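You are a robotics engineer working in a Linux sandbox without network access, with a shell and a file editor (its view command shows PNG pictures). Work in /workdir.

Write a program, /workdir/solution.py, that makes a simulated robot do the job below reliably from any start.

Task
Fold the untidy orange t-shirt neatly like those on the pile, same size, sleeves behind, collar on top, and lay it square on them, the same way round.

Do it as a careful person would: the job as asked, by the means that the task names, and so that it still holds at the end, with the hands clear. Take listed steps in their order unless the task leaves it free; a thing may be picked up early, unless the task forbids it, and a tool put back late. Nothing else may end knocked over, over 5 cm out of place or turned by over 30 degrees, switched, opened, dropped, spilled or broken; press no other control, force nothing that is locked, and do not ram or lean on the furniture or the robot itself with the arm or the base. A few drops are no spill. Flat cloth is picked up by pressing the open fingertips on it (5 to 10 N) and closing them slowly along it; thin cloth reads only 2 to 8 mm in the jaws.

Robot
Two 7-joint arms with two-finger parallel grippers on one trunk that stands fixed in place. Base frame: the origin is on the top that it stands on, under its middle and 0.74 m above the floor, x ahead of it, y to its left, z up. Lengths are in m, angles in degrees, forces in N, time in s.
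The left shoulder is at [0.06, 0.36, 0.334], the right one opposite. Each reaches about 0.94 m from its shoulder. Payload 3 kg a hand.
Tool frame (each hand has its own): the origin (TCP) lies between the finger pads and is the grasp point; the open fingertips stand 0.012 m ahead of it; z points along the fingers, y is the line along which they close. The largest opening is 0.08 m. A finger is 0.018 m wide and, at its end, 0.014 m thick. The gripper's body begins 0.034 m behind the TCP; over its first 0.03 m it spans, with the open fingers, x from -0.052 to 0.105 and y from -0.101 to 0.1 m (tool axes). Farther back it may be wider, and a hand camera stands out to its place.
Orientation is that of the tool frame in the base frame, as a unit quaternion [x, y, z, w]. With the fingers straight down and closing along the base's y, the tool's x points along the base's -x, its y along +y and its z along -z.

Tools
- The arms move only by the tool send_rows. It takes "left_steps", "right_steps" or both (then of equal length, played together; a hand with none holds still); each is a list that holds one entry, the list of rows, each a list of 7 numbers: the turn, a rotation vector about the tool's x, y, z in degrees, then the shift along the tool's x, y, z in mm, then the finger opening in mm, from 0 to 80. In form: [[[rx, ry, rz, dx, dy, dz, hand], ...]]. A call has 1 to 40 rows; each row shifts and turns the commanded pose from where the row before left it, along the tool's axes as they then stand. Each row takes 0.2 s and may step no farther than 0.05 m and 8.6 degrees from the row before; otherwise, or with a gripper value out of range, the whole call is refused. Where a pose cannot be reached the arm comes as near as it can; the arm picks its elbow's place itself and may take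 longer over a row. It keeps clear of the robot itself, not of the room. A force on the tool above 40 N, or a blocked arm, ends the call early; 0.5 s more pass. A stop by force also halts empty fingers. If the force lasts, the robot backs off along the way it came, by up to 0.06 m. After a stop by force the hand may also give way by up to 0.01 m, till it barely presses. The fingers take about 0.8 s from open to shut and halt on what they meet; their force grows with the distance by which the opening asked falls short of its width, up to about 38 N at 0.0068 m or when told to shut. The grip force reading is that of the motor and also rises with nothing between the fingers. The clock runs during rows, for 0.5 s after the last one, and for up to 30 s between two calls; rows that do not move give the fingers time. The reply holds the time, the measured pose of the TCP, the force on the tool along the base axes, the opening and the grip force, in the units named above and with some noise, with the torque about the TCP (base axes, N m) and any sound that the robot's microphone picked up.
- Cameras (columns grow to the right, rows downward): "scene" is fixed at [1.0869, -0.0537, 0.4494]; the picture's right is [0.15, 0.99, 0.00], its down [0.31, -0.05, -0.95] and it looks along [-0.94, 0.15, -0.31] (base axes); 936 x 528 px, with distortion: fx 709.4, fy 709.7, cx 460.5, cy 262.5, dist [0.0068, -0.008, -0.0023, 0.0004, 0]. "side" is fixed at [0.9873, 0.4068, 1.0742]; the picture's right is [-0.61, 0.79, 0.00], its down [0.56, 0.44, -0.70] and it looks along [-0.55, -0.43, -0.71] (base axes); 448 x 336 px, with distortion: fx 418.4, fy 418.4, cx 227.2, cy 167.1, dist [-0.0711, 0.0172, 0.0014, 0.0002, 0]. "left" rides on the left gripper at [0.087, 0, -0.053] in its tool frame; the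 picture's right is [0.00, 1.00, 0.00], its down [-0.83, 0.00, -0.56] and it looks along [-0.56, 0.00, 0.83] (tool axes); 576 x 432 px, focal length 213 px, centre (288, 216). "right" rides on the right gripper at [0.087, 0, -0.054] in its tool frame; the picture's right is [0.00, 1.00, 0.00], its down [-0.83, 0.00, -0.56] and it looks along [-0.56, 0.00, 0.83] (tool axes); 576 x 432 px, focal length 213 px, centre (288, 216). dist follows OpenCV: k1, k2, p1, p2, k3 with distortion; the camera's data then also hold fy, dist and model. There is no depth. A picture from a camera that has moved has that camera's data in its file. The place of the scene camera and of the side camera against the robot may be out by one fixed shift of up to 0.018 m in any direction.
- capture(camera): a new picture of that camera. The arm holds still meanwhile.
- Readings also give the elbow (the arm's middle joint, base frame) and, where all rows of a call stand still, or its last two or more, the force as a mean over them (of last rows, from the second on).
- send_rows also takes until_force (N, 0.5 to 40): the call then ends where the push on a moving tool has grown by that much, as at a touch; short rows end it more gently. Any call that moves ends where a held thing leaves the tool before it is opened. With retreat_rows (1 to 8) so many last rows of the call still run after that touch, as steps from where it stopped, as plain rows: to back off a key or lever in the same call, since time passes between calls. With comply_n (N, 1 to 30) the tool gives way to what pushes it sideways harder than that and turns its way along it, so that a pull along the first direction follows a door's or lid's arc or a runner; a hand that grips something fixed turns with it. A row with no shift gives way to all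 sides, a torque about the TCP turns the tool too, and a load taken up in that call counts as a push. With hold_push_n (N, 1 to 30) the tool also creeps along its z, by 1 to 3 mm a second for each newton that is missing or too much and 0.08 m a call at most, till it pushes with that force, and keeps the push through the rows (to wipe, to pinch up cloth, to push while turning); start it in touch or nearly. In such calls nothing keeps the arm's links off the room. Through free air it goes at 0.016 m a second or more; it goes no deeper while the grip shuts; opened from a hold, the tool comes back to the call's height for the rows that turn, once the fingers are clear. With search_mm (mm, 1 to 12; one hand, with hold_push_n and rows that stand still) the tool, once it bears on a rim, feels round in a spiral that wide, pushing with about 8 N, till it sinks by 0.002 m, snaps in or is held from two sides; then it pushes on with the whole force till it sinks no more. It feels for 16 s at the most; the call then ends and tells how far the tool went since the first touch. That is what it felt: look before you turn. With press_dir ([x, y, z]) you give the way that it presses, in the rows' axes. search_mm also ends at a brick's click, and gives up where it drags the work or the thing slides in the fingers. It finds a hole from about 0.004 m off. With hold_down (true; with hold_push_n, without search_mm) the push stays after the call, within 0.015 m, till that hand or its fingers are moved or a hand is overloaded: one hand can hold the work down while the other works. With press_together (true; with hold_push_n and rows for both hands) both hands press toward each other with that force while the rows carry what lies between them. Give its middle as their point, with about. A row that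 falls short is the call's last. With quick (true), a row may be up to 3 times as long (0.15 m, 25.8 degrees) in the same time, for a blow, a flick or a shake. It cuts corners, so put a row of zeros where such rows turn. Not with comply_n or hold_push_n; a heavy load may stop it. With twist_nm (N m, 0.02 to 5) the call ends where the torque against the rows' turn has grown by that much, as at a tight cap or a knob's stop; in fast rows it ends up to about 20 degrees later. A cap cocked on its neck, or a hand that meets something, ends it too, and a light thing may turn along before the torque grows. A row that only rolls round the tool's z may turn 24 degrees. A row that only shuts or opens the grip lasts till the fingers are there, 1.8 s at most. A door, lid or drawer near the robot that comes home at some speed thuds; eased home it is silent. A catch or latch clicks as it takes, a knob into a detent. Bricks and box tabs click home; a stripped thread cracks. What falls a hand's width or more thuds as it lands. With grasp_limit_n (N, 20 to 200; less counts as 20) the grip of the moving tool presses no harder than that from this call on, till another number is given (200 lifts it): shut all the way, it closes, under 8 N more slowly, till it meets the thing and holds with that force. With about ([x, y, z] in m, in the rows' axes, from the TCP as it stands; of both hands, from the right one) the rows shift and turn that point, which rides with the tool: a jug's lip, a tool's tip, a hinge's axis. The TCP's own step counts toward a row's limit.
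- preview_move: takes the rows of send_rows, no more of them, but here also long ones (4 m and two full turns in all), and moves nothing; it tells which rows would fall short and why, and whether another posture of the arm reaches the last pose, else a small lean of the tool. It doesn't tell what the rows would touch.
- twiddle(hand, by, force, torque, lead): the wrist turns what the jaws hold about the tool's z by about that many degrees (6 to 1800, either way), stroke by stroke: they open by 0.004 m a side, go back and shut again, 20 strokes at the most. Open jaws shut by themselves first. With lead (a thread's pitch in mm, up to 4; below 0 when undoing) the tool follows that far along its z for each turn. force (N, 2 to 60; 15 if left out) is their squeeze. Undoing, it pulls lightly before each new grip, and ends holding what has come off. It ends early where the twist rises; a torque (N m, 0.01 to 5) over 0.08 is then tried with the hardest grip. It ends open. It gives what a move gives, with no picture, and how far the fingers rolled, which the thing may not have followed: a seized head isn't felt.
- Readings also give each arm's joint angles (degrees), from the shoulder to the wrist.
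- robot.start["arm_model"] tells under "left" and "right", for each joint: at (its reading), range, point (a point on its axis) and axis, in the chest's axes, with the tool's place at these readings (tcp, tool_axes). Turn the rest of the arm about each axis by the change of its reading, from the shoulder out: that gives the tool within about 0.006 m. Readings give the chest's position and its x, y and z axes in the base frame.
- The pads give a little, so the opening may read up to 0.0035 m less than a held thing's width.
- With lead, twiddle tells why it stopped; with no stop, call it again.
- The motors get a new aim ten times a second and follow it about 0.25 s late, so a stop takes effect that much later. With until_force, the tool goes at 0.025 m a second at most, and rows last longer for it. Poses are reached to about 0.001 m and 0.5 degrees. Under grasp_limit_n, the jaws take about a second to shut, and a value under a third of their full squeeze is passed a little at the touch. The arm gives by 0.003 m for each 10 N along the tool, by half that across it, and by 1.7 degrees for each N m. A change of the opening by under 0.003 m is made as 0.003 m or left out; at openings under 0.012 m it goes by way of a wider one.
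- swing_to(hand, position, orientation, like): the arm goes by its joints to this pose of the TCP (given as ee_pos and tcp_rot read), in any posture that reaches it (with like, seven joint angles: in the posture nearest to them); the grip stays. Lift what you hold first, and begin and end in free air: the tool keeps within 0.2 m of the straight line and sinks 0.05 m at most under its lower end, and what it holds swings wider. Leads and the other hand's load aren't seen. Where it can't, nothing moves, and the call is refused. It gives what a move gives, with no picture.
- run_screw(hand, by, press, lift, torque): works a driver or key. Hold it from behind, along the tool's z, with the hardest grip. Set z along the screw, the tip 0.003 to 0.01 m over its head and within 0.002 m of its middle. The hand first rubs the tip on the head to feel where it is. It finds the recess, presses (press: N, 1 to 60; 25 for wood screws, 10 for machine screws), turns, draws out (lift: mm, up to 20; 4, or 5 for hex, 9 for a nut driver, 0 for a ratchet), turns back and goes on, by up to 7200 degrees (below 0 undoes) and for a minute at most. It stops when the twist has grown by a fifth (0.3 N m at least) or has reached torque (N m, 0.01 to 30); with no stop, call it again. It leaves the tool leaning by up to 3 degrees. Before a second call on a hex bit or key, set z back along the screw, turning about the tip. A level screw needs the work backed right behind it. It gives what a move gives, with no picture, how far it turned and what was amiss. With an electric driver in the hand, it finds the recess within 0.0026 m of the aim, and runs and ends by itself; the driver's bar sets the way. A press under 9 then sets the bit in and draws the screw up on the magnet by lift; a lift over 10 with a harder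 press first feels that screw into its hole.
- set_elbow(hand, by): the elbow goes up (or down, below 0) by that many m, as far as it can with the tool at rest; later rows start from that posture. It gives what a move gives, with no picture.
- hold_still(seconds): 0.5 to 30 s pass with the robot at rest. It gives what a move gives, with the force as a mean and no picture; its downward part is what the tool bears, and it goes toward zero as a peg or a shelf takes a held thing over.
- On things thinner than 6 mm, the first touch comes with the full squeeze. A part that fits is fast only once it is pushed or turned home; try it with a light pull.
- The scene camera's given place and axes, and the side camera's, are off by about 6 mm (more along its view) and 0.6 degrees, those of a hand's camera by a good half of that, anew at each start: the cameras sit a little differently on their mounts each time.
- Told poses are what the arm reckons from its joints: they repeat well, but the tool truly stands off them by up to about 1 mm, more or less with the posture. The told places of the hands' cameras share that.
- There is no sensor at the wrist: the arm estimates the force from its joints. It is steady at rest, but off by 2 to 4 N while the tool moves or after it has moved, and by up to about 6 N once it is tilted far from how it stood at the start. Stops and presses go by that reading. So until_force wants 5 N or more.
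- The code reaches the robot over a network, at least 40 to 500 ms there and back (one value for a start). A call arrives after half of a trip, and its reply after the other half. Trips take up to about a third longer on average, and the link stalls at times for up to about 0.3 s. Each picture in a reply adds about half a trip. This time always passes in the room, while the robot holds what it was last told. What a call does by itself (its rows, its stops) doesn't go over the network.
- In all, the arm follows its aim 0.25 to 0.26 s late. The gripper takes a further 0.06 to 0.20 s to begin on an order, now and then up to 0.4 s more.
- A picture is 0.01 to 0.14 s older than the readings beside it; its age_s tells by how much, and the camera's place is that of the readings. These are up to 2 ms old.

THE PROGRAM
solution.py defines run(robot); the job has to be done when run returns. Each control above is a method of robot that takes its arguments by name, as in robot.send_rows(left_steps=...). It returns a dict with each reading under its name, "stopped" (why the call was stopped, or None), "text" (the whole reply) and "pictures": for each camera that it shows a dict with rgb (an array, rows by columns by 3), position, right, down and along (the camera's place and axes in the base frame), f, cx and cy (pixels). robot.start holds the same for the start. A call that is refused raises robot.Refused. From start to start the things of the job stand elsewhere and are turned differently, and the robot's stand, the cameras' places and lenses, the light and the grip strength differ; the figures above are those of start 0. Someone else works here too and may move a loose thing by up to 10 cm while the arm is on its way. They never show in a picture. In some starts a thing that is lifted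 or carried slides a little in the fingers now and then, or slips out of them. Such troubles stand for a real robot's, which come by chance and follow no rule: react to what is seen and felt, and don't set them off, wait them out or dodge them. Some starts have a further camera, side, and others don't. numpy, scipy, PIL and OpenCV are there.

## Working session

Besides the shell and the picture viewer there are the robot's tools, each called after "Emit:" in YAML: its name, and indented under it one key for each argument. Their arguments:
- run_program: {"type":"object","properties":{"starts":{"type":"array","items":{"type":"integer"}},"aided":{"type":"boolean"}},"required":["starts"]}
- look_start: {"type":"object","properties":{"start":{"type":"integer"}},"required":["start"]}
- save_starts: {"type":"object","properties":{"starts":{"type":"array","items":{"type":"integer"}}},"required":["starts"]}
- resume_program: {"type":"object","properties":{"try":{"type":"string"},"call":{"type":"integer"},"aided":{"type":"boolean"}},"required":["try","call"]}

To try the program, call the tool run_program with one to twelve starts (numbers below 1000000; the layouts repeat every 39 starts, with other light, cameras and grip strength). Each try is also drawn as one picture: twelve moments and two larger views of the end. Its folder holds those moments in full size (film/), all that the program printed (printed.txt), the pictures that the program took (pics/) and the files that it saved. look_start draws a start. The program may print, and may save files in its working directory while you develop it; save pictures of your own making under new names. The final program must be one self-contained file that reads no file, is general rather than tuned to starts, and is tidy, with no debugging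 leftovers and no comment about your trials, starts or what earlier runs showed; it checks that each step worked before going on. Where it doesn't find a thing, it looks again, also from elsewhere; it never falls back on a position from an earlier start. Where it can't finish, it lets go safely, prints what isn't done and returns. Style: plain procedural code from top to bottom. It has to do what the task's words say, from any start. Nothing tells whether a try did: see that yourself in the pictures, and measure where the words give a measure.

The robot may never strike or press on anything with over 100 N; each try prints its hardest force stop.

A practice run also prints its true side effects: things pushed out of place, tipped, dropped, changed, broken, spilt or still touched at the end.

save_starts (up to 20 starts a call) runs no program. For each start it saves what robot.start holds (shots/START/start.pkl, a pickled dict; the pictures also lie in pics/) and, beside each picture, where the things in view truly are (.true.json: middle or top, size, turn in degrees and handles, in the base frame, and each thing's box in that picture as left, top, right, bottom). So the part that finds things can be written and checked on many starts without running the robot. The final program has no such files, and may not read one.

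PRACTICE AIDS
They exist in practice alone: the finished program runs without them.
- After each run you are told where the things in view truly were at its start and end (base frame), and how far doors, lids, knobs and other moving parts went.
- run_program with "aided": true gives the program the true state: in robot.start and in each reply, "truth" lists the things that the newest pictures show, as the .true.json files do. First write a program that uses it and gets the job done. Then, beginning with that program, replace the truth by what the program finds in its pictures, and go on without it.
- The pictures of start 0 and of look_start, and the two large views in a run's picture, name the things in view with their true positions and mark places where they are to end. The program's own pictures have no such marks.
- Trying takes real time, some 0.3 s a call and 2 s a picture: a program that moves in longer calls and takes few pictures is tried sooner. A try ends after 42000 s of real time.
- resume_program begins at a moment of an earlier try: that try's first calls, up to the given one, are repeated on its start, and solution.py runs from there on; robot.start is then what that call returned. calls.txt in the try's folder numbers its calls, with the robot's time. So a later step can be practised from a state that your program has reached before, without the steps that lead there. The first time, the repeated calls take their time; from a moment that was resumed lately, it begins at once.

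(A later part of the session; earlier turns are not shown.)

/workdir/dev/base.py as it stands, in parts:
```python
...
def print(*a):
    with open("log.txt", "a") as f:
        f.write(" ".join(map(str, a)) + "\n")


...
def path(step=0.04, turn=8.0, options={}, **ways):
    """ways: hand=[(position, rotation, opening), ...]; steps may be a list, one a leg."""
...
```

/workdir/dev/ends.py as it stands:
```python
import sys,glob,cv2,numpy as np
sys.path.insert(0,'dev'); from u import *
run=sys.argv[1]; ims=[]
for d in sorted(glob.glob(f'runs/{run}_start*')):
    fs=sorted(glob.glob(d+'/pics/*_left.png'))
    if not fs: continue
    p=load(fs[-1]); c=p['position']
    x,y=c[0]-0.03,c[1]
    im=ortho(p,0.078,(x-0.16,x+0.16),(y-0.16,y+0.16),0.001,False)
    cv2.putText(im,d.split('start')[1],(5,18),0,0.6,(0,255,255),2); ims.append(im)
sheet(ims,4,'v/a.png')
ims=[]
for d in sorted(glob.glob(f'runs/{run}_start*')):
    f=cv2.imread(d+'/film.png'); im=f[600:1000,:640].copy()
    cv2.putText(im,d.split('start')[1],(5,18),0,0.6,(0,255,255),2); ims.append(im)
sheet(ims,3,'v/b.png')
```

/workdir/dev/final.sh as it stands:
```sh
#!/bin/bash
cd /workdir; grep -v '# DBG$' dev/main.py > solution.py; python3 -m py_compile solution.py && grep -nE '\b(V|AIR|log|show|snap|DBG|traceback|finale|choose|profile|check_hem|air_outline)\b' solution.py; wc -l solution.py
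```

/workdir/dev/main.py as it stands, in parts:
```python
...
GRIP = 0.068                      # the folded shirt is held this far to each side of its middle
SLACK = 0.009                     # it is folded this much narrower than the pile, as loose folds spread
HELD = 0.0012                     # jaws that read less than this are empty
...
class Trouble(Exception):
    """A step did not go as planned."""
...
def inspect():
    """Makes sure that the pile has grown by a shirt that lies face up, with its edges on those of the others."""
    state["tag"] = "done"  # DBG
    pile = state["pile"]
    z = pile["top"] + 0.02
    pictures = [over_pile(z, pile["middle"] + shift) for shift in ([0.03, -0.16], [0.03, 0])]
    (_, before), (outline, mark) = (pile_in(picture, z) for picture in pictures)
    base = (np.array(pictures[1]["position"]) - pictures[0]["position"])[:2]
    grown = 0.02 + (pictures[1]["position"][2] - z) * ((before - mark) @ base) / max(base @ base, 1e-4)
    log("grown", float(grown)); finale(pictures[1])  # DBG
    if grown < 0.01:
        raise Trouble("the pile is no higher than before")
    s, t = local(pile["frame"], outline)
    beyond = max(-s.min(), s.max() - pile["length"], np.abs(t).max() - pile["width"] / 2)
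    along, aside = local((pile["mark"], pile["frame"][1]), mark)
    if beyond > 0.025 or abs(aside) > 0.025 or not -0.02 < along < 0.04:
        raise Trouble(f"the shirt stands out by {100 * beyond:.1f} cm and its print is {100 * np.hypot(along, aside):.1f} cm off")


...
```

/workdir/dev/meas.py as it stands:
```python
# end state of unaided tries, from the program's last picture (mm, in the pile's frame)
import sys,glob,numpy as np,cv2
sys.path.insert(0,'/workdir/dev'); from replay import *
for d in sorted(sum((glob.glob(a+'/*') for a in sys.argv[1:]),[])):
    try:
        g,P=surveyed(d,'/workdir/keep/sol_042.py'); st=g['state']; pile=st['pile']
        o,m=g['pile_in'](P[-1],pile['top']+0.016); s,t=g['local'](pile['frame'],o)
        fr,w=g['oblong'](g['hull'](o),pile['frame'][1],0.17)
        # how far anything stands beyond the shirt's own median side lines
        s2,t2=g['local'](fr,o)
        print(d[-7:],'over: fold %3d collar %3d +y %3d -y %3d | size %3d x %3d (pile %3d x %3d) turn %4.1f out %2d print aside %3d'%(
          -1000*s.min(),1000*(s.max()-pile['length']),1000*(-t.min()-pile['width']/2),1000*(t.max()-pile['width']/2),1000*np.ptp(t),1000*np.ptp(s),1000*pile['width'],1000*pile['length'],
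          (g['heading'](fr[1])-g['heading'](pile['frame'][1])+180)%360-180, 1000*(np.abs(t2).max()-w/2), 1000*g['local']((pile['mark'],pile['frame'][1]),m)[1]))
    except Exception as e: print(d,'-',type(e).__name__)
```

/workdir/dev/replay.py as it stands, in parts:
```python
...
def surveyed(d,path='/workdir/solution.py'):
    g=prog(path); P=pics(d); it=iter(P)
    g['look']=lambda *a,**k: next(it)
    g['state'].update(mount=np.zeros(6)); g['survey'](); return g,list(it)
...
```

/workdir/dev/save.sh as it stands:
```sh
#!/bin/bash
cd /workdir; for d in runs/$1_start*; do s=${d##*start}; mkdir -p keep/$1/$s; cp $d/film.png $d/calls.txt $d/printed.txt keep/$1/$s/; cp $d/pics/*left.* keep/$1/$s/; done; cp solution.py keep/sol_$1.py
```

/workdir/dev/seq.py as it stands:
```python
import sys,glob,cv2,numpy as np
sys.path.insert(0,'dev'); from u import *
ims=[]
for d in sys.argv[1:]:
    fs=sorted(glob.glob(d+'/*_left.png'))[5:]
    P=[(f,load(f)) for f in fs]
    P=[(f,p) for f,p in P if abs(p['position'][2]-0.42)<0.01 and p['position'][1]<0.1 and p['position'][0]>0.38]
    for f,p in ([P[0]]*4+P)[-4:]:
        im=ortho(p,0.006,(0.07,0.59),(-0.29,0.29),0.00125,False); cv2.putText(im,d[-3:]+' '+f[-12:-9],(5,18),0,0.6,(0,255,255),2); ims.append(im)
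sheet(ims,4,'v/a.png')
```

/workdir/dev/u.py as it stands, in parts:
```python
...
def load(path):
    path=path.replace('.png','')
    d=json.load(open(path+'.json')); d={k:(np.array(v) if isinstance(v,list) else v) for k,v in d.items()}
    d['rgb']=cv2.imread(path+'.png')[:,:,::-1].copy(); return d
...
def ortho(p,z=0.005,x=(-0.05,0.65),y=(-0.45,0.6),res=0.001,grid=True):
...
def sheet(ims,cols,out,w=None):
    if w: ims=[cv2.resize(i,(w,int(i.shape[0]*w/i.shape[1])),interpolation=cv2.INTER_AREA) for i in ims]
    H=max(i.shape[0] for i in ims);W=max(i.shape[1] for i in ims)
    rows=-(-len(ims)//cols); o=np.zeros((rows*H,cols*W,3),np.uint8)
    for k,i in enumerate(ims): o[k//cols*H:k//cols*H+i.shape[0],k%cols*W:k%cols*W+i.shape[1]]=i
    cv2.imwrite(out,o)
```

```bash
cd /workdir; dev/save.sh 049; python3 dev/ends.py 049; python3 dev/meas.py keep/049; python3 dev/wid.py keep/049/*
```

```text
049/274 over: fold   5 collar  10 +y   3 -y   0 | size 182 x 231 (pile 179 x 215) turn -0.8 out  3 print aside  -2
049/281 over: fold   4 collar  13 +y   1 -y   1 | size 181 x 233 (pile 178 x 214) turn  4.2 out  4 print aside  -4
049/287 over: fold  12 collar   7 +y  -4 -y   4 | size 177 x 233 (pile 177 x 213) turn  2.5 out  4 print aside  -3
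049/289 over: fold  12 collar   4 +y   7 -y   3 | size 185 x 227 (pile 175 x 210) turn  4.5 out  8 print aside -10
049/291 over: fold   5 collar   8 +y   5 -y   7 | size 192 x 229 (pile 179 x 215) turn -1.5 out 10 print aside  -3
049/295 over: fold   6 collar  15 +y   3 -y  14 | size 196 x 236 (pile 178 x 214) turn  8.5 out 12 print aside  -4
049/303 over: fold   5 collar   6 +y   1 -y   3 | size 182 x 226 (pile 177 x 214) turn  2.2 out  2 print aside   1
049/306 over: fold   1 collar   8 +y   7 -y  12 | size 197 x 224 (pile 176 x 214) turn  4.8 out 10 print aside  -8
049/310 over: fold   7 collar  10 +y   1 -y   6 | size 185 x 232 (pile 177 x 214) turn  4.5 out  6 print aside  -1
049/328 over: fold  15 collar   4 +y  -1 -y   6 | size 183 x 236 (pile 179 x 216) turn  2.8 out  3 print aside  -4
049/333 over: fold  11 collar   4 +y  12 -y   4 | size 193 x 230 (pile 177 x 214) turn  0.8 out  6 print aside  -9
049/372 over: fold   9 collar   6 +y   8 -y   0 | size 186 x 231 (pile 177 x 214) turn -1.5 out  4 print aside  -7
274 L 1 strip hem  -81  82 mid  -85  83 sh  -84  82 | pk fold  -86  85 far  -79  86 | end fold  -88  81 far  -93  89  W [162 167 165 170 164 169 182]
281 L 8 strip hem  -82  83 mid  -81  81 sh  -80  79 | pk fold  -81  83 far  -81  83 | end fold  -89  78 far  -89  89  W [164 162 159 164 164 168 179]
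287 L14 strip hem  -74  80 mid  -82  82 sh  -82  82 | pk fold  -84  83 far  -78  82 | end fold  -81  84 far  -83  94  W [154 165 164 167 161 165 177]
289 L16 strip hem  -80  78 mid  -84  83 sh  -83  82 | pk fold  -84  87 far  -79  74 | end fold  -87  80 far  -94  91  W [158 167 165 171 153 167 185]
291 L18 strip hem  -80  79 mid  -83  84 sh  -85  83 | pk fold  -84  83 far  -83  84 | end fold  -82  82 far  -92  97  W [158 168 168 167 167 164 189]
295 L22 strip hem  -81  84 mid  -84  83 sh  -83  83 | pk fold  -86  84 far  -81  83 | end fold  -89  78 far  -91 102  W [165 167 165 170 163 167 193]
303 L30 strip hem  -80  84 mid  -86  86 sh  -86  85 | pk fold  -89  87 far  -85  84 | end fold  -88  83 far  -90  92  W [164 172 171 176 169 171 183]
306 L33 strip hem  -83  83 mid  -84  83 sh  -83  81 | pk fold  -86  86 far  -86  87 | end fold  -86  81 far  -96  99  W [166 168 164 173 173 167 195]
310 L37 strip hem  -84  83 mid  -84  84 sh  -81  81 | pk fold  -84  85 far  -82  84 | end fold  -86  79 far  -89  94  W [167 168 162 169 166 165 183]
328 L16 strip hem  -84  83 mid  -87  85 sh  -82  85 | pk fold  -89  89 far  -83  81 | end fold  -84  90 far  -87  96  W [166 171 166 177 164 174 183]
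333 L21 strip hem  -84  82 mid  -85  85 sh  -83  83 | pk fold  -87  88 far  -79  82 | end fold  -88  86 far  -99  91  W [167 170 165 174 161 174 191]
372 L21 strip hem  -86  89 mid  -86  85 sh  -84  83 | pk fold  -89  87 far  -84  86 | end fold  -85  87 far  -96  89  W [175 171 167 177 169 172 185]
mean [-81.4  82.5 -84.2  83.7 -82.8  82.4 -85.7  85.6 -81.5  82.9 -86.2  82.5
 -91.7  93.7]
sd [3.  2.7 1.5 1.4 1.6 1.4 2.3 1.9 2.5 3.1 2.4 3.5 4.2 3.9]
W [163.9 167.9 165.1 171.2 164.4 168.7 185.4] [5.1 2.8 2.8 3.9 4.9 3.3 5.4]
[0.3  0.31 0.25 0.27 0.27 0.05 1.  ]
```

View /workdir/v/a.png

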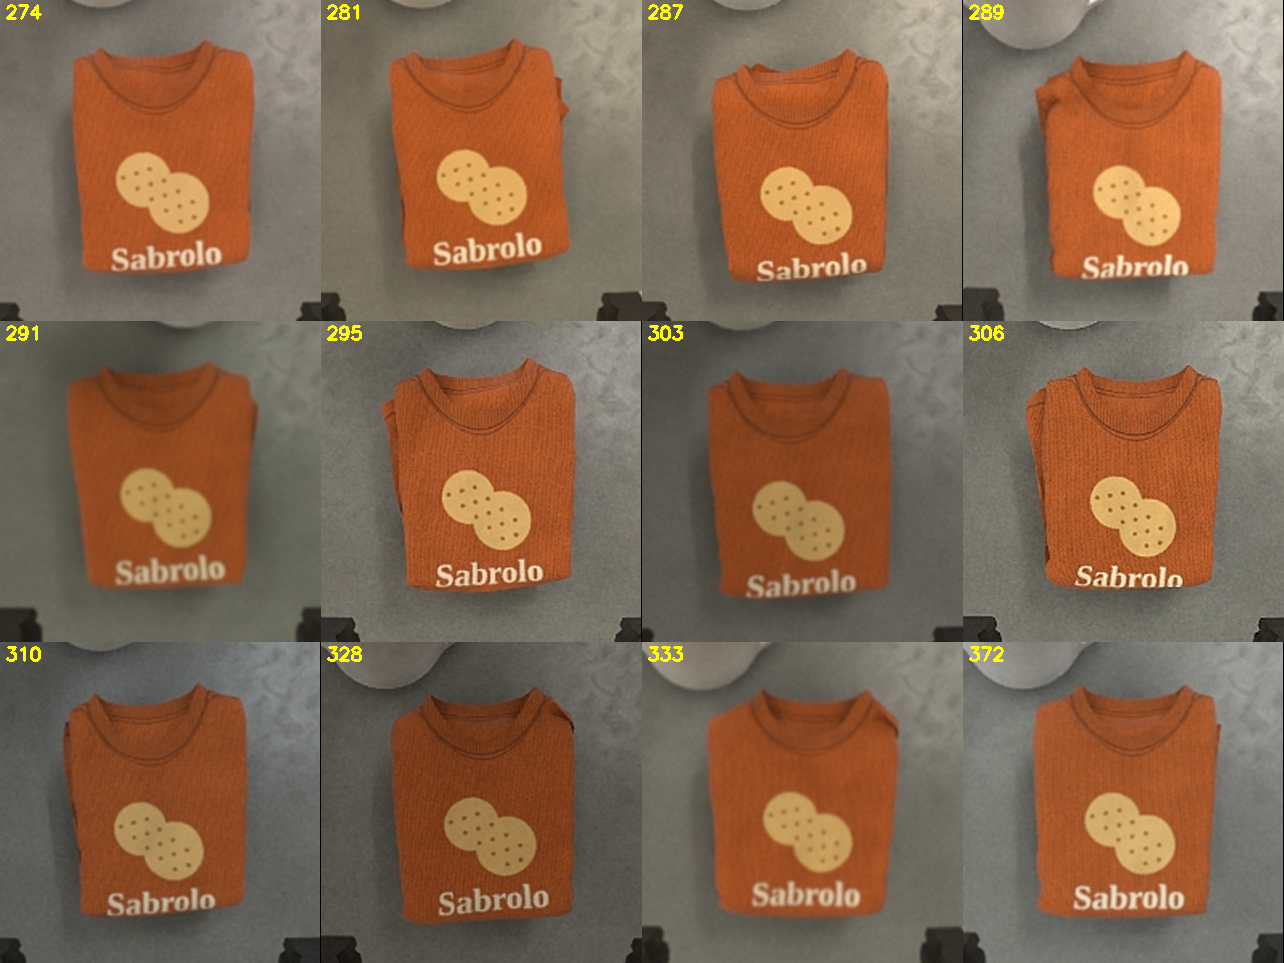

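```bash
cd /workdir; cat > /tmp/q.py <<'E'
import sys,cv2,glob
sys.path.insert(0,'dev'); from u import *
ims=[]
for n,cx,cy in ((281,.323,.432),(289,.273,.482),(328,.273,.482),(333,.273,.482),(295,.323,.382),(306,.323,.432)):
    fs=sorted(glob.glob('keep/049/%d/*_left.png'%n))
    for f in fs[-2:]:
        im=ortho(load(f),0.075,(cx-.14,cx+.14),(cy-.14,cy+.14),0.0006,False); cv2.putText(im,str(n),(5,18),0,0.6,(0,255,255),2); ims.append(im)
sheet(ims,4,'v/c.png')
E
python3 /tmp/q.py; python3 dev/seq.py keep/049/281 keep/049/289 keep/049/328 keep/049/306
```

```text
(no output)
```

View /workdir/v/c.png

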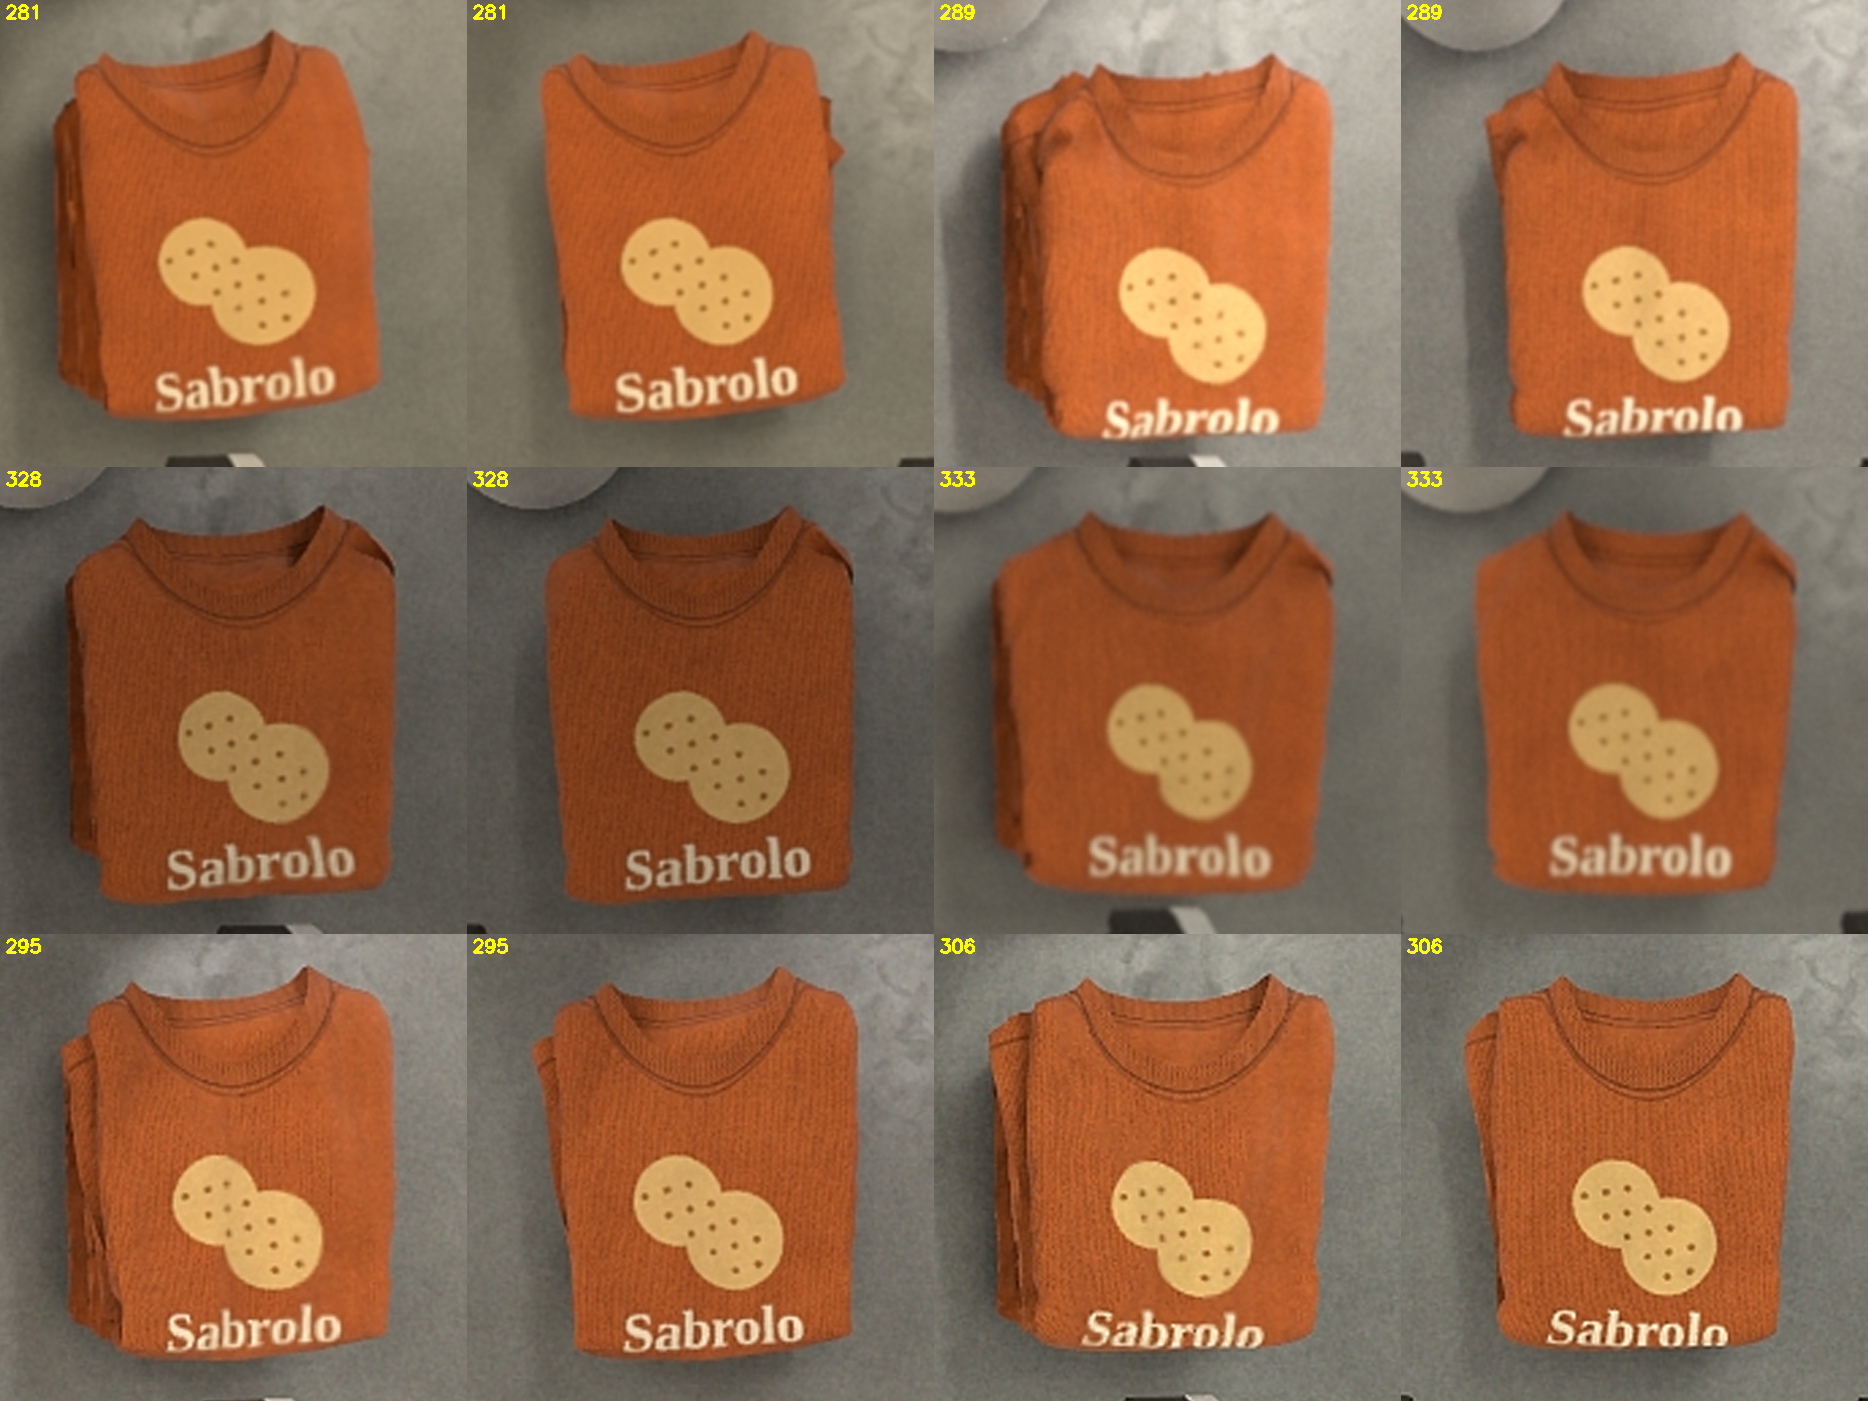

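View /workdir/v/a.png

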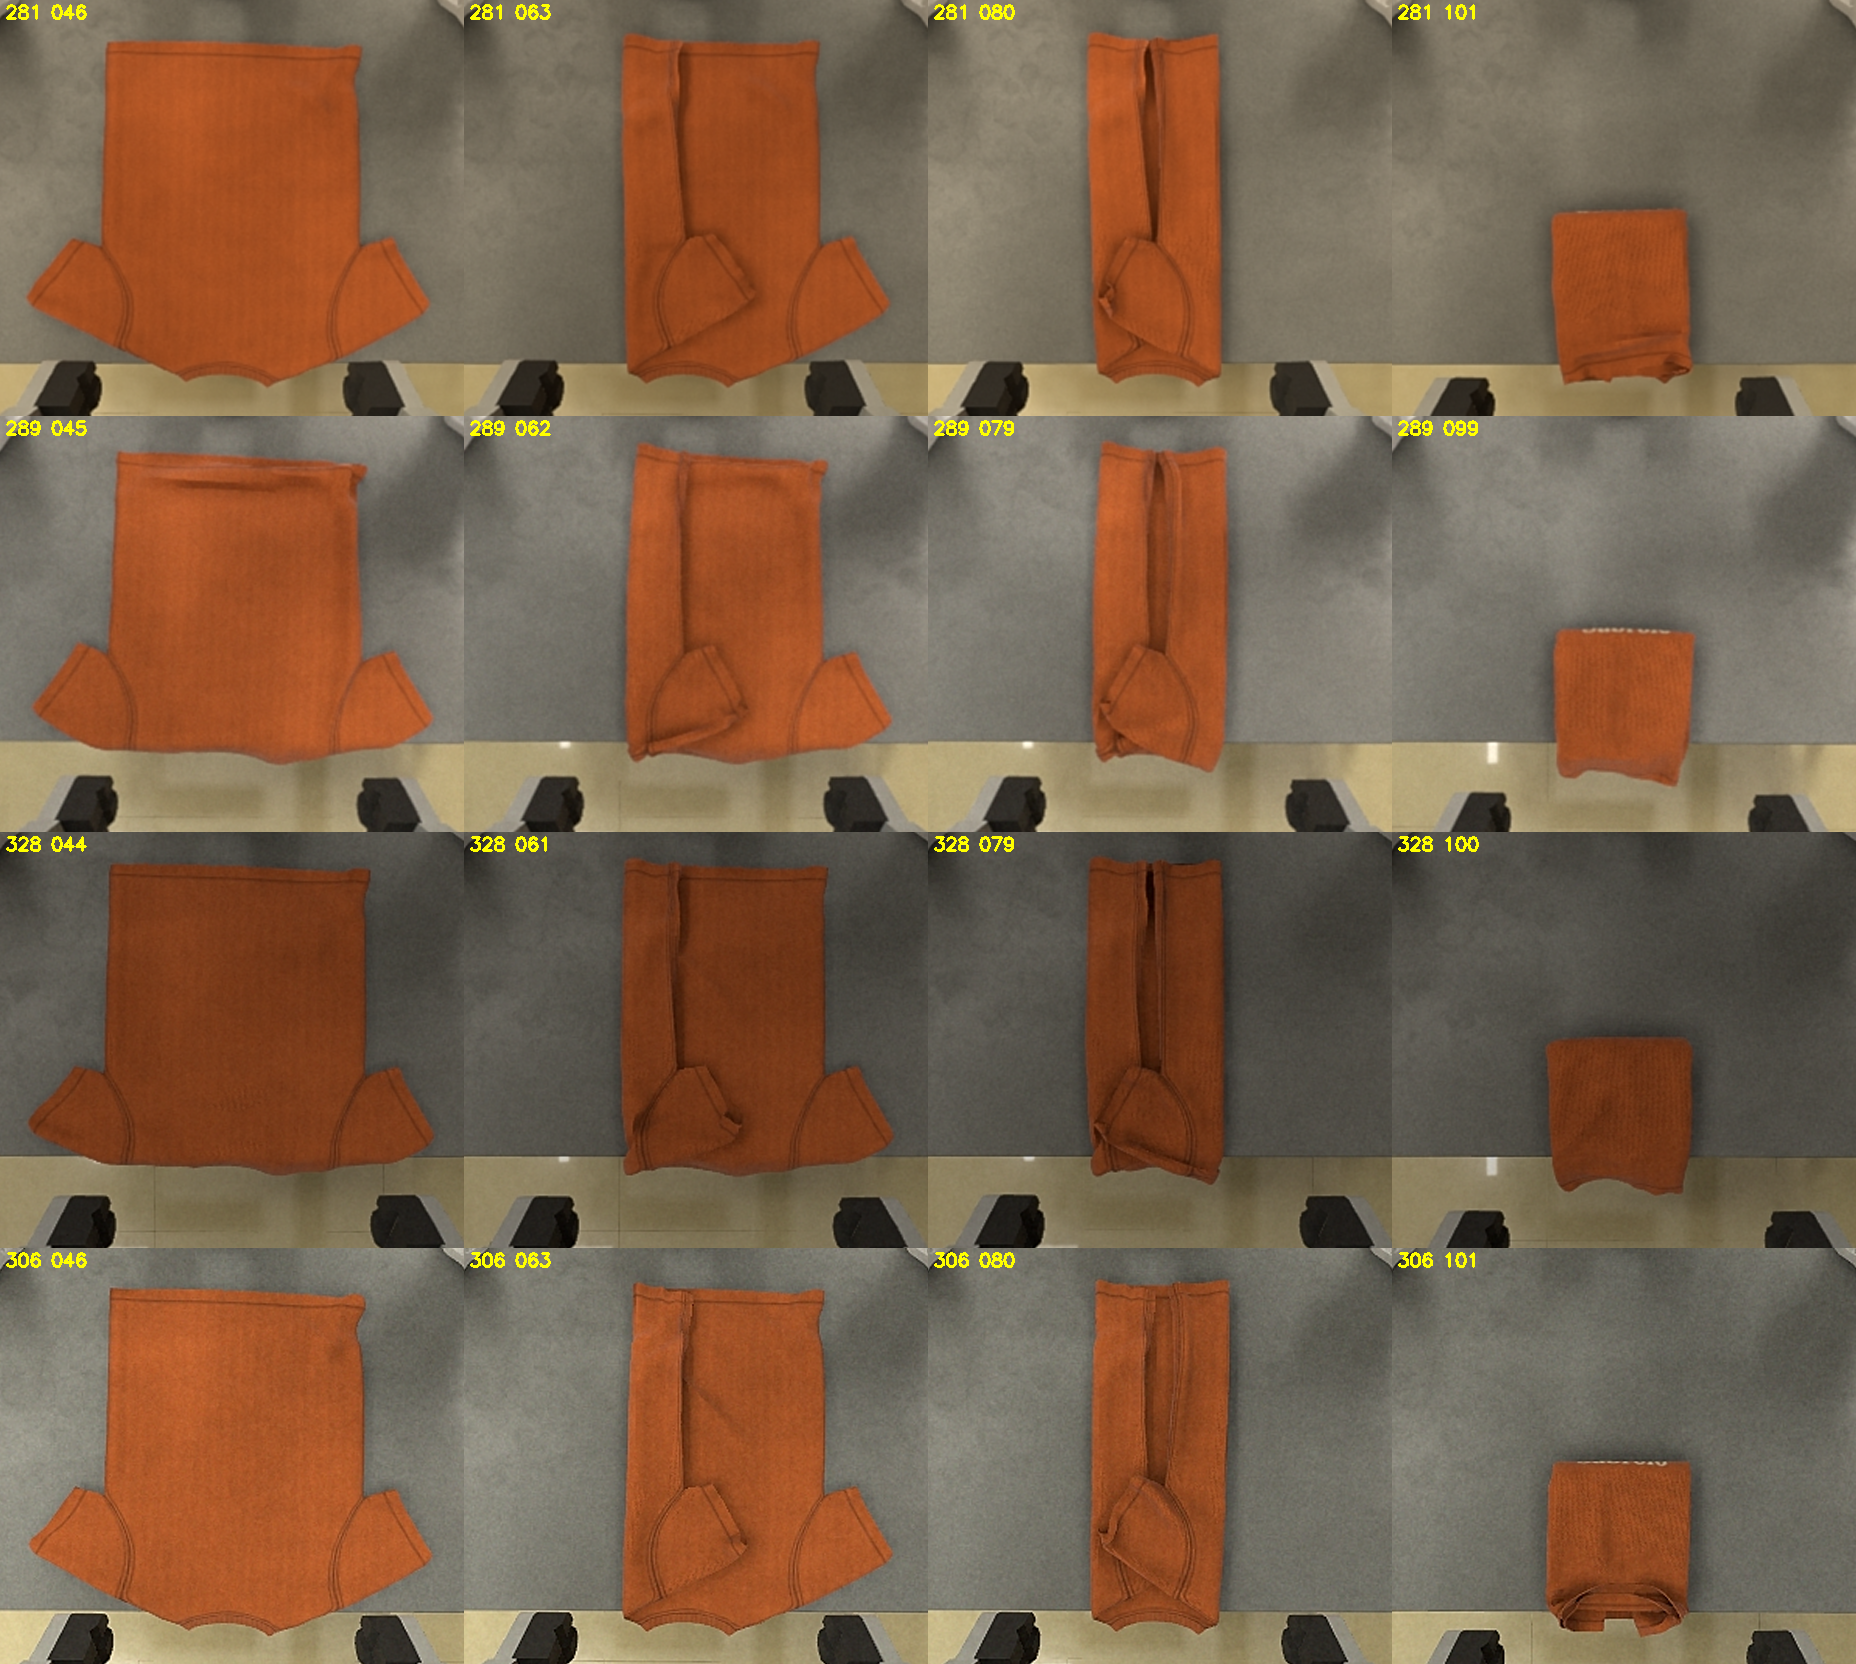

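```bash
cd /workdir; python3 - <<'E'
s=open('dev/main.py').read()
s=s.replace("SLACK = 0.009 ","SLACK = 0.007 ")
old='''    beyond = max(-s.min(), s.max() - pile["length"], np.abs(t).max() - pile["width"] / 2)
'''
new='''    if max(abs(np.ptp(s) - pile["length"]), abs(np.ptp(t) - pile["width"])) > 0.025:
        raise Trouble(f"the shirt measures {100 * np.ptp(t):.1f} by {100 * np.ptp(s):.1f} cm, unlike the others")
'''+old
assert old in s
s=s.replace(old,new)
s=s.replace('''a shirt that lies face up, with its edges on those of the others."""''','''a shirt that lies face up, with the size and edges of the others."""''')
open('dev/main.py','w').write(s)
E
dev/final.sh; diff keep/sol_049.py solution.py; cat dev/replay.py
```

```text
714 solution.py
22c22
< SLACK = 0.009                     # it is folded this much narrower than the pile, as loose folds spread
---
> SLACK = 0.007                     # it is folded this much narrower than the pile, as loose folds spread
678c678
<     """Makes sure that the pile has grown by a shirt that lies face up, with its edges on those of the others."""
---
>     """Makes sure that the pile has grown by a shirt that lies face up, with the size and edges of the others."""
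687a688,689
>     if max(abs(np.ptp(s) - pile["length"]), abs(np.ptp(t) - pile["width"])) > 0.025:
>         raise Trouble(f"the shirt measures {100 * np.ptp(t):.1f} by {100 * np.ptp(s):.1f} cm, unlike the others")
# offline: rerun the vision of an unaided try on its saved pictures
import sys,glob,numpy as np
sys.path.insert(0,'/workdir/dev'); from u import load
def pics(d):
    return [load(f) for f in sorted(glob.glob(d+'/*_left.png'))[1:]]
def prog(path='/workdir/solution.py'):
    g={}; exec(open(path).read(),g); return g
def surveyed(d,path='/workdir/solution.py'):
    g=prog(path); P=pics(d); it=iter(P)
    g['look']=lambda *a,**k: next(it)
    g['state'].update(mount=np.zeros(6)); g['survey'](); return g,list(it)
if __name__=='__main__':
    for d in sorted(glob.glob(sys.argv[1]+'/*')):
        g,P=surveyed(d); st=g['state']; out=[]
        for p in P:
            if abs(p['position'][2]-0.42)>0.01 or abs(p['position'][1]-st['lane'])>0.02: continue
            g['look']=lambda *a,**k: p
            try:
                o=g['see_shirt'](0.006)[0]; fr,w=g['oblong'](o,[1,0],0.34); s,t=g['local'](fr,o)
                if abs(w-0.18)<0.03 and s.max()>0.33: out.append((fr[0].round(4).tolist(),round(g['heading'](fr[1]),1),round(w,4)))
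            except Exception as e: pass
        print(d[-3:],'edge %.3f lane %.3f'%(st['edge'],st['lane']),out[:1],len(out))
```

```bash
cd /workdir; cat > /tmp/q.py <<'E'
import sys,glob
sys.path.insert(0,'/workdir/dev'); from replay import *
ok=0
for d in sorted(glob.glob('keep/04[5-9]/*')):
    g,P=surveyed(d); it=iter(P[-2:]); g['look']=lambda *a,**k: next(it)
    try: g['inspect'](); ok+=1
    except Exception as e: print(d,type(e).__name__,e)
print('passed',ok)
E
python3 /tmp/q.py; cp solution.py keep/sol_050.py; cp dev/main.py keep/main_050.py
```

```text
keep/045/177 Trouble the shirt measures 20.9 by 23.5 cm, unlike the others
passed 59
```

Emit:
run_program:
  starts: [392,397,401,403,406,408,411,415,418,421,424,428]

```text
start 392: the program ran to its end; ended at 220 s after 103 calls; force stops 0; side effects: none; picture: runs/050_start392/film.png
truly, at the start (base frame, m): orange t-shirt middle [0.229, -0.015, 0.006], its own corners (two of the hem, then the upper outer ends) [[0.19, -0.063, 0.013], [0.24, 0.255, 0.013], [0.203, -0.027, 0.017], [0.302, -0.053, 0.021]], the middle of its top edge [0.122, -0.169, 0.002], 60% lying open; folded orange t-shirt middle [0.323, 0.432, 0.052], turned 90.0 degrees; folded orange t-shirt middle [0.31, 0.433, 0.031], turned 91.0 degrees; folded orange t-shirt middle [0.319, 0.43, 0.01], turned 89.0 degrees
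truly, at the end (base frame, m): orange t-shirt middle [0.333, 0.431, 0.074], its own corners (two of the hem, then the upper outer ends) [[0.234, 0.385, 0.072], [0.241, 0.46, 0.066], [0.287, 0.374, 0.074], [0.312, 0.484, 0.075]], the middle of its top edge [0.22, 0.415, 0.064], 25% lying open; folded orange t-shirt middle [0.323, 0.432, 0.052], turned 90.0 degrees; folded orange t-shirt middle [0.31, 0.433, 0.031], turned 91.0 degrees; folded orange t-shirt middle [0.319, 0.43, 0.01], turned 89.0 degrees
The shirt lies folded on the pile.

start 397: the program ran to its end; ended at 214 s after 104 calls; force stops 0; side effects: none; picture: runs/050_start397/film.png
truly, at the start (base frame, m): orange t-shirt middle [0.247, -0.004, 0.006], its own corners (two of the hem, then the upper outer ends) [[0.211, -0.054, 0.013], [0.243, 0.266, 0.013], [0.222, -0.017, 0.017], [0.322, -0.038, 0.021]], the middle of its top edge [0.149, -0.163, 0.002], 60% lying open; folded orange t-shirt middle [0.323, 0.432, 0.052], turned 90.0 degrees; folded orange t-shirt middle [0.31, 0.433, 0.031], turned 91.0 degrees; folded orange t-shirt middle [0.319, 0.43, 0.01], turned 89.0 degrees
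truly, at the end (base frame, m): orange t-shirt middle [0.328, 0.436, 0.074], its own corners (two of the hem, then the upper outer ends) [[0.229, 0.398, 0.071], [0.231, 0.473, 0.071], [0.269, 0.393, 0.073], [0.3, 0.493, 0.076]], the middle of its top edge [0.215, 0.418, 0.065], 28% lying open; folded orange t-shirt middle [0.323, 0.432, 0.052], turned 90.0 degrees; folded orange t-shirt middle [0.31, 0.433, 0.031], turned 91.0 degrees; folded orange t-shirt middle [0.319, 0.43, 0.01], turned 89.0 degrees
The shirt lies folded on the pile.

start 401: the program ran to its end; ended at 206 s after 103 calls; force stops 0; side effects: none; picture: runs/050_start401/film.png
truly, at the start (base frame, m): orange t-shirt middle [0.312, -0.024, 0.006], its own corners (two of the hem, then the upper outer ends) [[0.28, -0.078, 0.013], [0.28, 0.244, 0.013], [0.288, -0.04, 0.017], [0.39, -0.051, 0.021]], the middle of its top edge [0.23, -0.193, 0.002], 60% lying open; folded orange t-shirt middle [0.323, 0.432, 0.052], turned 90.0 degrees; folded orange t-shirt middle [0.31, 0.433, 0.031], turned 91.0 degrees; folded orange t-shirt middle [0.319, 0.43, 0.01], turned 89.0 degrees
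truly, at the end (base frame, m): orange t-shirt middle [0.332, 0.433, 0.073], its own corners (two of the hem, then the upper outer ends) [[0.23, 0.384, 0.069], [0.231, 0.451, 0.071], [0.299, 0.379, 0.071], [0.304, 0.496, 0.076]], the middle of its top edge [0.219, 0.419, 0.066], 27% lying open; folded orange t-shirt middle [0.323, 0.432, 0.052], turned 90.0 degrees; folded orange t-shirt middle [0.31, 0.433, 0.031], turned 91.0 degrees; folded orange t-shirt middle [0.319, 0.43, 0.01], turned 89.0 degrees
The shirt lies folded on the pile.

start 403: the program ran to its end; ended at 204 s after 104 calls; force stops 0; side effects: none; picture: runs/050_start403/film.png
truly, at the start (base frame, m): orange t-shirt middle [0.221, -0.02, 0.006], its own corners (two of the hem, then the upper outer ends) [[0.176, -0.062, 0.013], [0.268, 0.246, 0.013], [0.194, -0.028, 0.017], [0.288, -0.067, 0.021]], the middle of its top edge [0.095, -0.158, 0.002], 60% lying open; folded orange t-shirt middle [0.323, 0.432, 0.052], turned 90.0 degrees; folded orange t-shirt middle [0.31, 0.433, 0.031], turned 91.0 degrees; folded orange t-shirt middle [0.319, 0.43, 0.01], turned 89.0 degrees
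truly, at the end (base frame, m): orange t-shirt middle [0.336, 0.434, 0.074], its own corners (two of the hem, then the upper outer ends) [[0.23, 0.401, 0.07], [0.224, 0.466, 0.068], [0.323, 0.372, 0.071], [0.312, 0.473, 0.075]], the middle of its top edge [0.224, 0.435, 0.068], 26% lying open; folded orange t-shirt middle [0.323, 0.432, 0.052], turned 90.0 degrees; folded orange t-shirt middle [0.31, 0.433, 0.031], turned 91.0 degrees; folded orange t-shirt middle [0.319, 0.43, 0.01], turned 89.0 degrees
The shirt lies folded on the pile.

start 406: the program ran to its end; ended at 226 s after 104 calls; force stops 0; side effects: none; picture: runs/050_start406/film.png
truly, at the start (base frame, m): orange t-shirt middle [0.239, 0.05, 0.006], its own corners (two of the hem, then the upper outer ends) [[0.203, -0.001, 0.013], [0.232, 0.32, 0.013], [0.214, 0.036, 0.017], [0.315, 0.017, 0.021]], the middle of its top edge [0.144, -0.111, 0.002], 60% lying open; folded orange t-shirt middle [0.273, 0.482, 0.052], turned 90.0 degrees; folded orange t-shirt middle [0.26, 0.483, 0.031], turned 91.0 degrees; folded orange t-shirt middle [0.269, 0.48, 0.01], turned 89.0 degrees
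truly, at the end (base frame, m): orange t-shirt middle [0.293, 0.481, 0.073], its own corners (two of the hem, then the upper outer ends) [[0.184, 0.423, 0.072], [0.175, 0.53, 0.066], [0.291, 0.411, 0.072], [0.262, 0.523, 0.075]], the middle of its top edge [0.181, 0.481, 0.067], 26% lying open; folded orange t-shirt middle [0.273, 0.482, 0.052], turned 90.0 degrees; folded orange t-shirt middle [0.26, 0.483, 0.031], turned 91.0 degrees; folded orange t-shirt middle [0.269, 0.48, 0.01], turned 89.0 degrees
The shirt lies folded on the pile.

start 408: the program ran to its end; ended at 207 s after 103 calls; force stops 0; side effects: none; picture: runs/050_start408/film.png
truly, at the start (base frame, m): orange t-shirt middle [0.305, -0.117, 0.006], its own corners (two of the hem, then the upper outer ends) [[0.292, -0.178, 0.013], [0.187, 0.126, 0.013], [0.287, -0.14, 0.017], [0.387, -0.117, 0.021]], the middle of its top edge [0.283, -0.303, 0.002], 60% lying open; folded orange t-shirt middle [0.323, 0.332, 0.052], turned 90.0 degrees
truly, at the end (base frame, m): orange t-shirt middle [0.329, 0.334, 0.074], its own corners (two of the hem, then the upper outer ends) [[0.228, 0.288, 0.069], [0.231, 0.373, 0.068], [0.295, 0.282, 0.071], [0.294, 0.379, 0.075]], the middle of its top edge [0.215, 0.327, 0.064], 27% lying open; folded orange t-shirt middle [0.323, 0.332, 0.052], turned 90.0 degrees; folded orange t-shirt middle [0.31, 0.333, 0.031], turned 91.0 degrees; folded orange t-shirt middle [0.319, 0.33, 0.01], turned 89.0 degrees
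The shirt lies folded on the pile.

start 411: the program ran to its end; ended at 230 s after 117 calls; force stops 0; side effects: none; picture: runs/050_start411/film.png
truly, at the start (base frame, m): orange t-shirt middle [0.225, 0.024, 0.006], its own corners (two of the hem, then the upper outer ends) [[0.222, -0.038, 0.013], [0.073, 0.247, 0.013], [0.211, -0.001, 0.017], [0.306, 0.037, 0.021]], the middle of its top edge [0.231, -0.163, 0.002], 60% lying open; folded orange t-shirt middle [0.273, 0.482, 0.052], turned 90.0 degrees; folded orange t-shirt middle [0.26, 0.483, 0.031], turned 91.0 degrees; folded orange t-shirt middle [0.269, 0.48, 0.01], turned 89.0 degrees
truly, at the end (base frame, m): orange t-shirt middle [0.325, 0.013, 0.011], its own corners (two of the hem, then the upper outer ends) [[0.183, -0.015, 0.012], [0.181, 0.031, 0.022], [0.4, -0.048, 0.02], [0.395, 0.052, 0.016]], the middle of its top edge [0.496, 0.021, -0.01], 36% lying open
Laying the cloth back: a pose is out of reach
Laying the cloth back: a pose is out of reach
Too little cloth in the fingers; pinching again.
Too little cloth in the fingers; pinching again.
Not done: halve it, lay it on the pile, pat it flat, make it square with the pile (the sides are not folded in evenly).

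start 415: the program ran to its end; ended at 186 s after 103 calls; force stops 0; side effects: none; picture: runs/050_start415/film.png
truly, at the start (base frame, m): orange t-shirt middle [0.226, -0.06, 0.006], its own corners (two of the hem, then the upper outer ends) [[0.2, -0.117, 0.013], [0.167, 0.203, 0.013], [0.204, -0.078, 0.017], [0.306, -0.078, 0.021]], the middle of its top edge [0.163, -0.236, 0.002], 60% lying open; folded orange t-shirt middle [0.323, 0.382, 0.052], turned 90.0 degrees; folded orange t-shirt middle [0.31, 0.383, 0.031], turned 91.0 degrees; folded orange t-shirt middle [0.319, 0.38, 0.01], turned 89.0 degrees
truly, at the end (base frame, m): orange t-shirt middle [0.33, 0.383, 0.074], its own corners (two of the hem, then the upper outer ends) [[0.235, 0.344, 0.072], [0.25, 0.42, 0.074], [0.293, 0.32, 0.071], [0.293, 0.423, 0.077]], the middle of its top edge [0.212, 0.384, 0.064], 26% lying open; folded orange t-shirt middle [0.323, 0.382, 0.052], turned 90.0 degrees; folded orange t-shirt middle [0.31, 0.383, 0.031], turned 91.0 degrees; folded orange t-shirt middle [0.319, 0.38, 0.01], turned 89.0 degrees
The shirt lies folded on the pile.

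start 418: the program ran to its end; ended at 201 s after 104 calls; force stops 0; side effects: none; picture: runs/050_start418/film.png
truly, at the start (base frame, m): orange t-shirt middle [0.249, -0.083, 0.006], its own corners (two of the hem, then the upper outer ends) [[0.215, -0.134, 0.013], [0.235, 0.187, 0.013], [0.224, -0.097, 0.017], [0.326, -0.114, 0.021]], the middle of its top edge [0.158, -0.246, 0.002], 60% lying open; folded orange t-shirt middle [0.323, 0.382, 0.052], turned 90.0 degrees; folded orange t-shirt middle [0.31, 0.383, 0.031], turned 91.0 degrees; folded orange t-shirt middle [0.319, 0.38, 0.01], turned 89.0 degrees
truly, at the end (base frame, m): orange t-shirt middle [0.335, 0.384, 0.074], its own corners (two of the hem, then the upper outer ends) [[0.228, 0.348, 0.068], [0.219, 0.445, 0.072], [0.317, 0.327, 0.071], [0.311, 0.452, 0.078]], the middle of its top edge [0.223, 0.379, 0.066], 27% lying open; folded orange t-shirt middle [0.323, 0.382, 0.052], turned 90.0 degrees; folded orange t-shirt middle [0.31, 0.383, 0.031], turned 91.0 degrees; folded orange t-shirt middle [0.319, 0.38, 0.01], turned 89.0 degrees
The shirt lies folded on the pile.

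start 421: the program ran to its end; ended at 204 s after 103 calls; force stops 0; side effects: none; picture: runs/050_start421/film.png
truly, at the start (base frame, m): orange t-shirt middle [0.255, -0.002, 0.006], its own corners (two of the hem, then the upper outer ends) [[0.219, -0.053, 0.013], [0.248, 0.268, 0.013], [0.23, -0.016, 0.017], [0.331, -0.035, 0.021]], the middle of its top edge [0.16, -0.163, 0.002], 60% lying open; folded orange t-shirt middle [0.323, 0.432, 0.052], turned 90.0 degrees; folded orange t-shirt middle [0.31, 0.433, 0.031], turned 91.0 degrees; folded orange t-shirt middle [0.319, 0.43, 0.01], turned 89.0 degrees
truly, at the end (base frame, m): orange t-shirt middle [0.341, 0.427, 0.074], its own corners (two of the hem, then the upper outer ends) [[0.249, 0.405, 0.066], [0.234, 0.456, 0.066], [0.321, 0.361, 0.07], [0.309, 0.471, 0.076]], the middle of its top edge [0.228, 0.423, 0.064], 26% lying open; folded orange t-shirt middle [0.323, 0.432, 0.052], turned 90.0 degrees; folded orange t-shirt middle [0.31, 0.433, 0.031], turned 91.0 degrees; folded orange t-shirt middle [0.319, 0.43, 0.01], turned 89.0 degrees
The shirt lies folded on the pile.

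start 424: the program ran to its end; ended at 194 s after 105 calls; force stops 0; side effects: none; picture: runs/050_start424/film.png
truly, at the start (base frame, m): orange t-shirt middle [0.28, -0.05, 0.006], its own corners (two of the hem, then the upper outer ends) [[0.253, -0.105, 0.013], [0.228, 0.215, 0.013], [0.257, -0.067, 0.017], [0.36, -0.07, 0.021]], the middle of its top edge [0.212, -0.224, 0.002], 60% lying open; folded orange t-shirt middle [0.323, 0.432, 0.052], turned 90.0 degrees; folded orange t-shirt middle [0.31, 0.433, 0.031], turned 91.0 degrees; folded orange t-shirt middle [0.319, 0.43, 0.01], turned 89.0 degrees
truly, at the end (base frame, m): orange t-shirt middle [0.33, 0.43, 0.074], its own corners (two of the hem, then the upper outer ends) [[0.233, 0.379, 0.075], [0.226, 0.467, 0.064], [0.297, 0.379, 0.071], [0.288, 0.483, 0.076]], the middle of its top edge [0.22, 0.424, 0.065], 27% lying open; folded orange t-shirt middle [0.323, 0.432, 0.052], turned 90.0 degrees; folded orange t-shirt middle [0.31, 0.433, 0.031], turned 91.0 degrees; folded orange t-shirt middle [0.319, 0.43, 0.01], turned 89.0 degrees
The shirt lies folded on the pile.

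start 428: the program ran to its end; ended at 197 s after 103 calls; force stops 0; side effects: none; picture: runs/050_start428/film.png
truly, at the start (base frame, m): orange t-shirt middle [0.215, 0.008, 0.006], its own corners (two of the hem, then the upper outer ends) [[0.179, -0.042, 0.013], [0.211, 0.278, 0.013], [0.19, -0.005, 0.017], [0.29, -0.026, 0.021]], the middle of its top edge [0.118, -0.152, 0.002], 60% lying open; folded orange t-shirt middle [0.323, 0.432, 0.052], turned 90.0 degrees; folded orange t-shirt middle [0.31, 0.433, 0.031], turned 91.0 degrees; folded orange t-shirt middle [0.319, 0.43, 0.01], turned 89.0 degrees
truly, at the end (base frame, m): orange t-shirt middle [0.333, 0.431, 0.074], its own corners (two of the hem, then the upper outer ends) [[0.229, 0.395, 0.074], [0.226, 0.463, 0.074], [0.317, 0.38, 0.071], [0.302, 0.485, 0.076]], the middle of its top edge [0.22, 0.432, 0.071], 27% lying open; folded orange t-shirt middle [0.323, 0.432, 0.052], turned 90.0 degrees; folded orange t-shirt middle [0.31, 0.433, 0.031], turned 91.0 degrees; folded orange t-shirt middle [0.319, 0.43, 0.01], turned 89.0 degrees
The shirt lies folded on the pile.
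```

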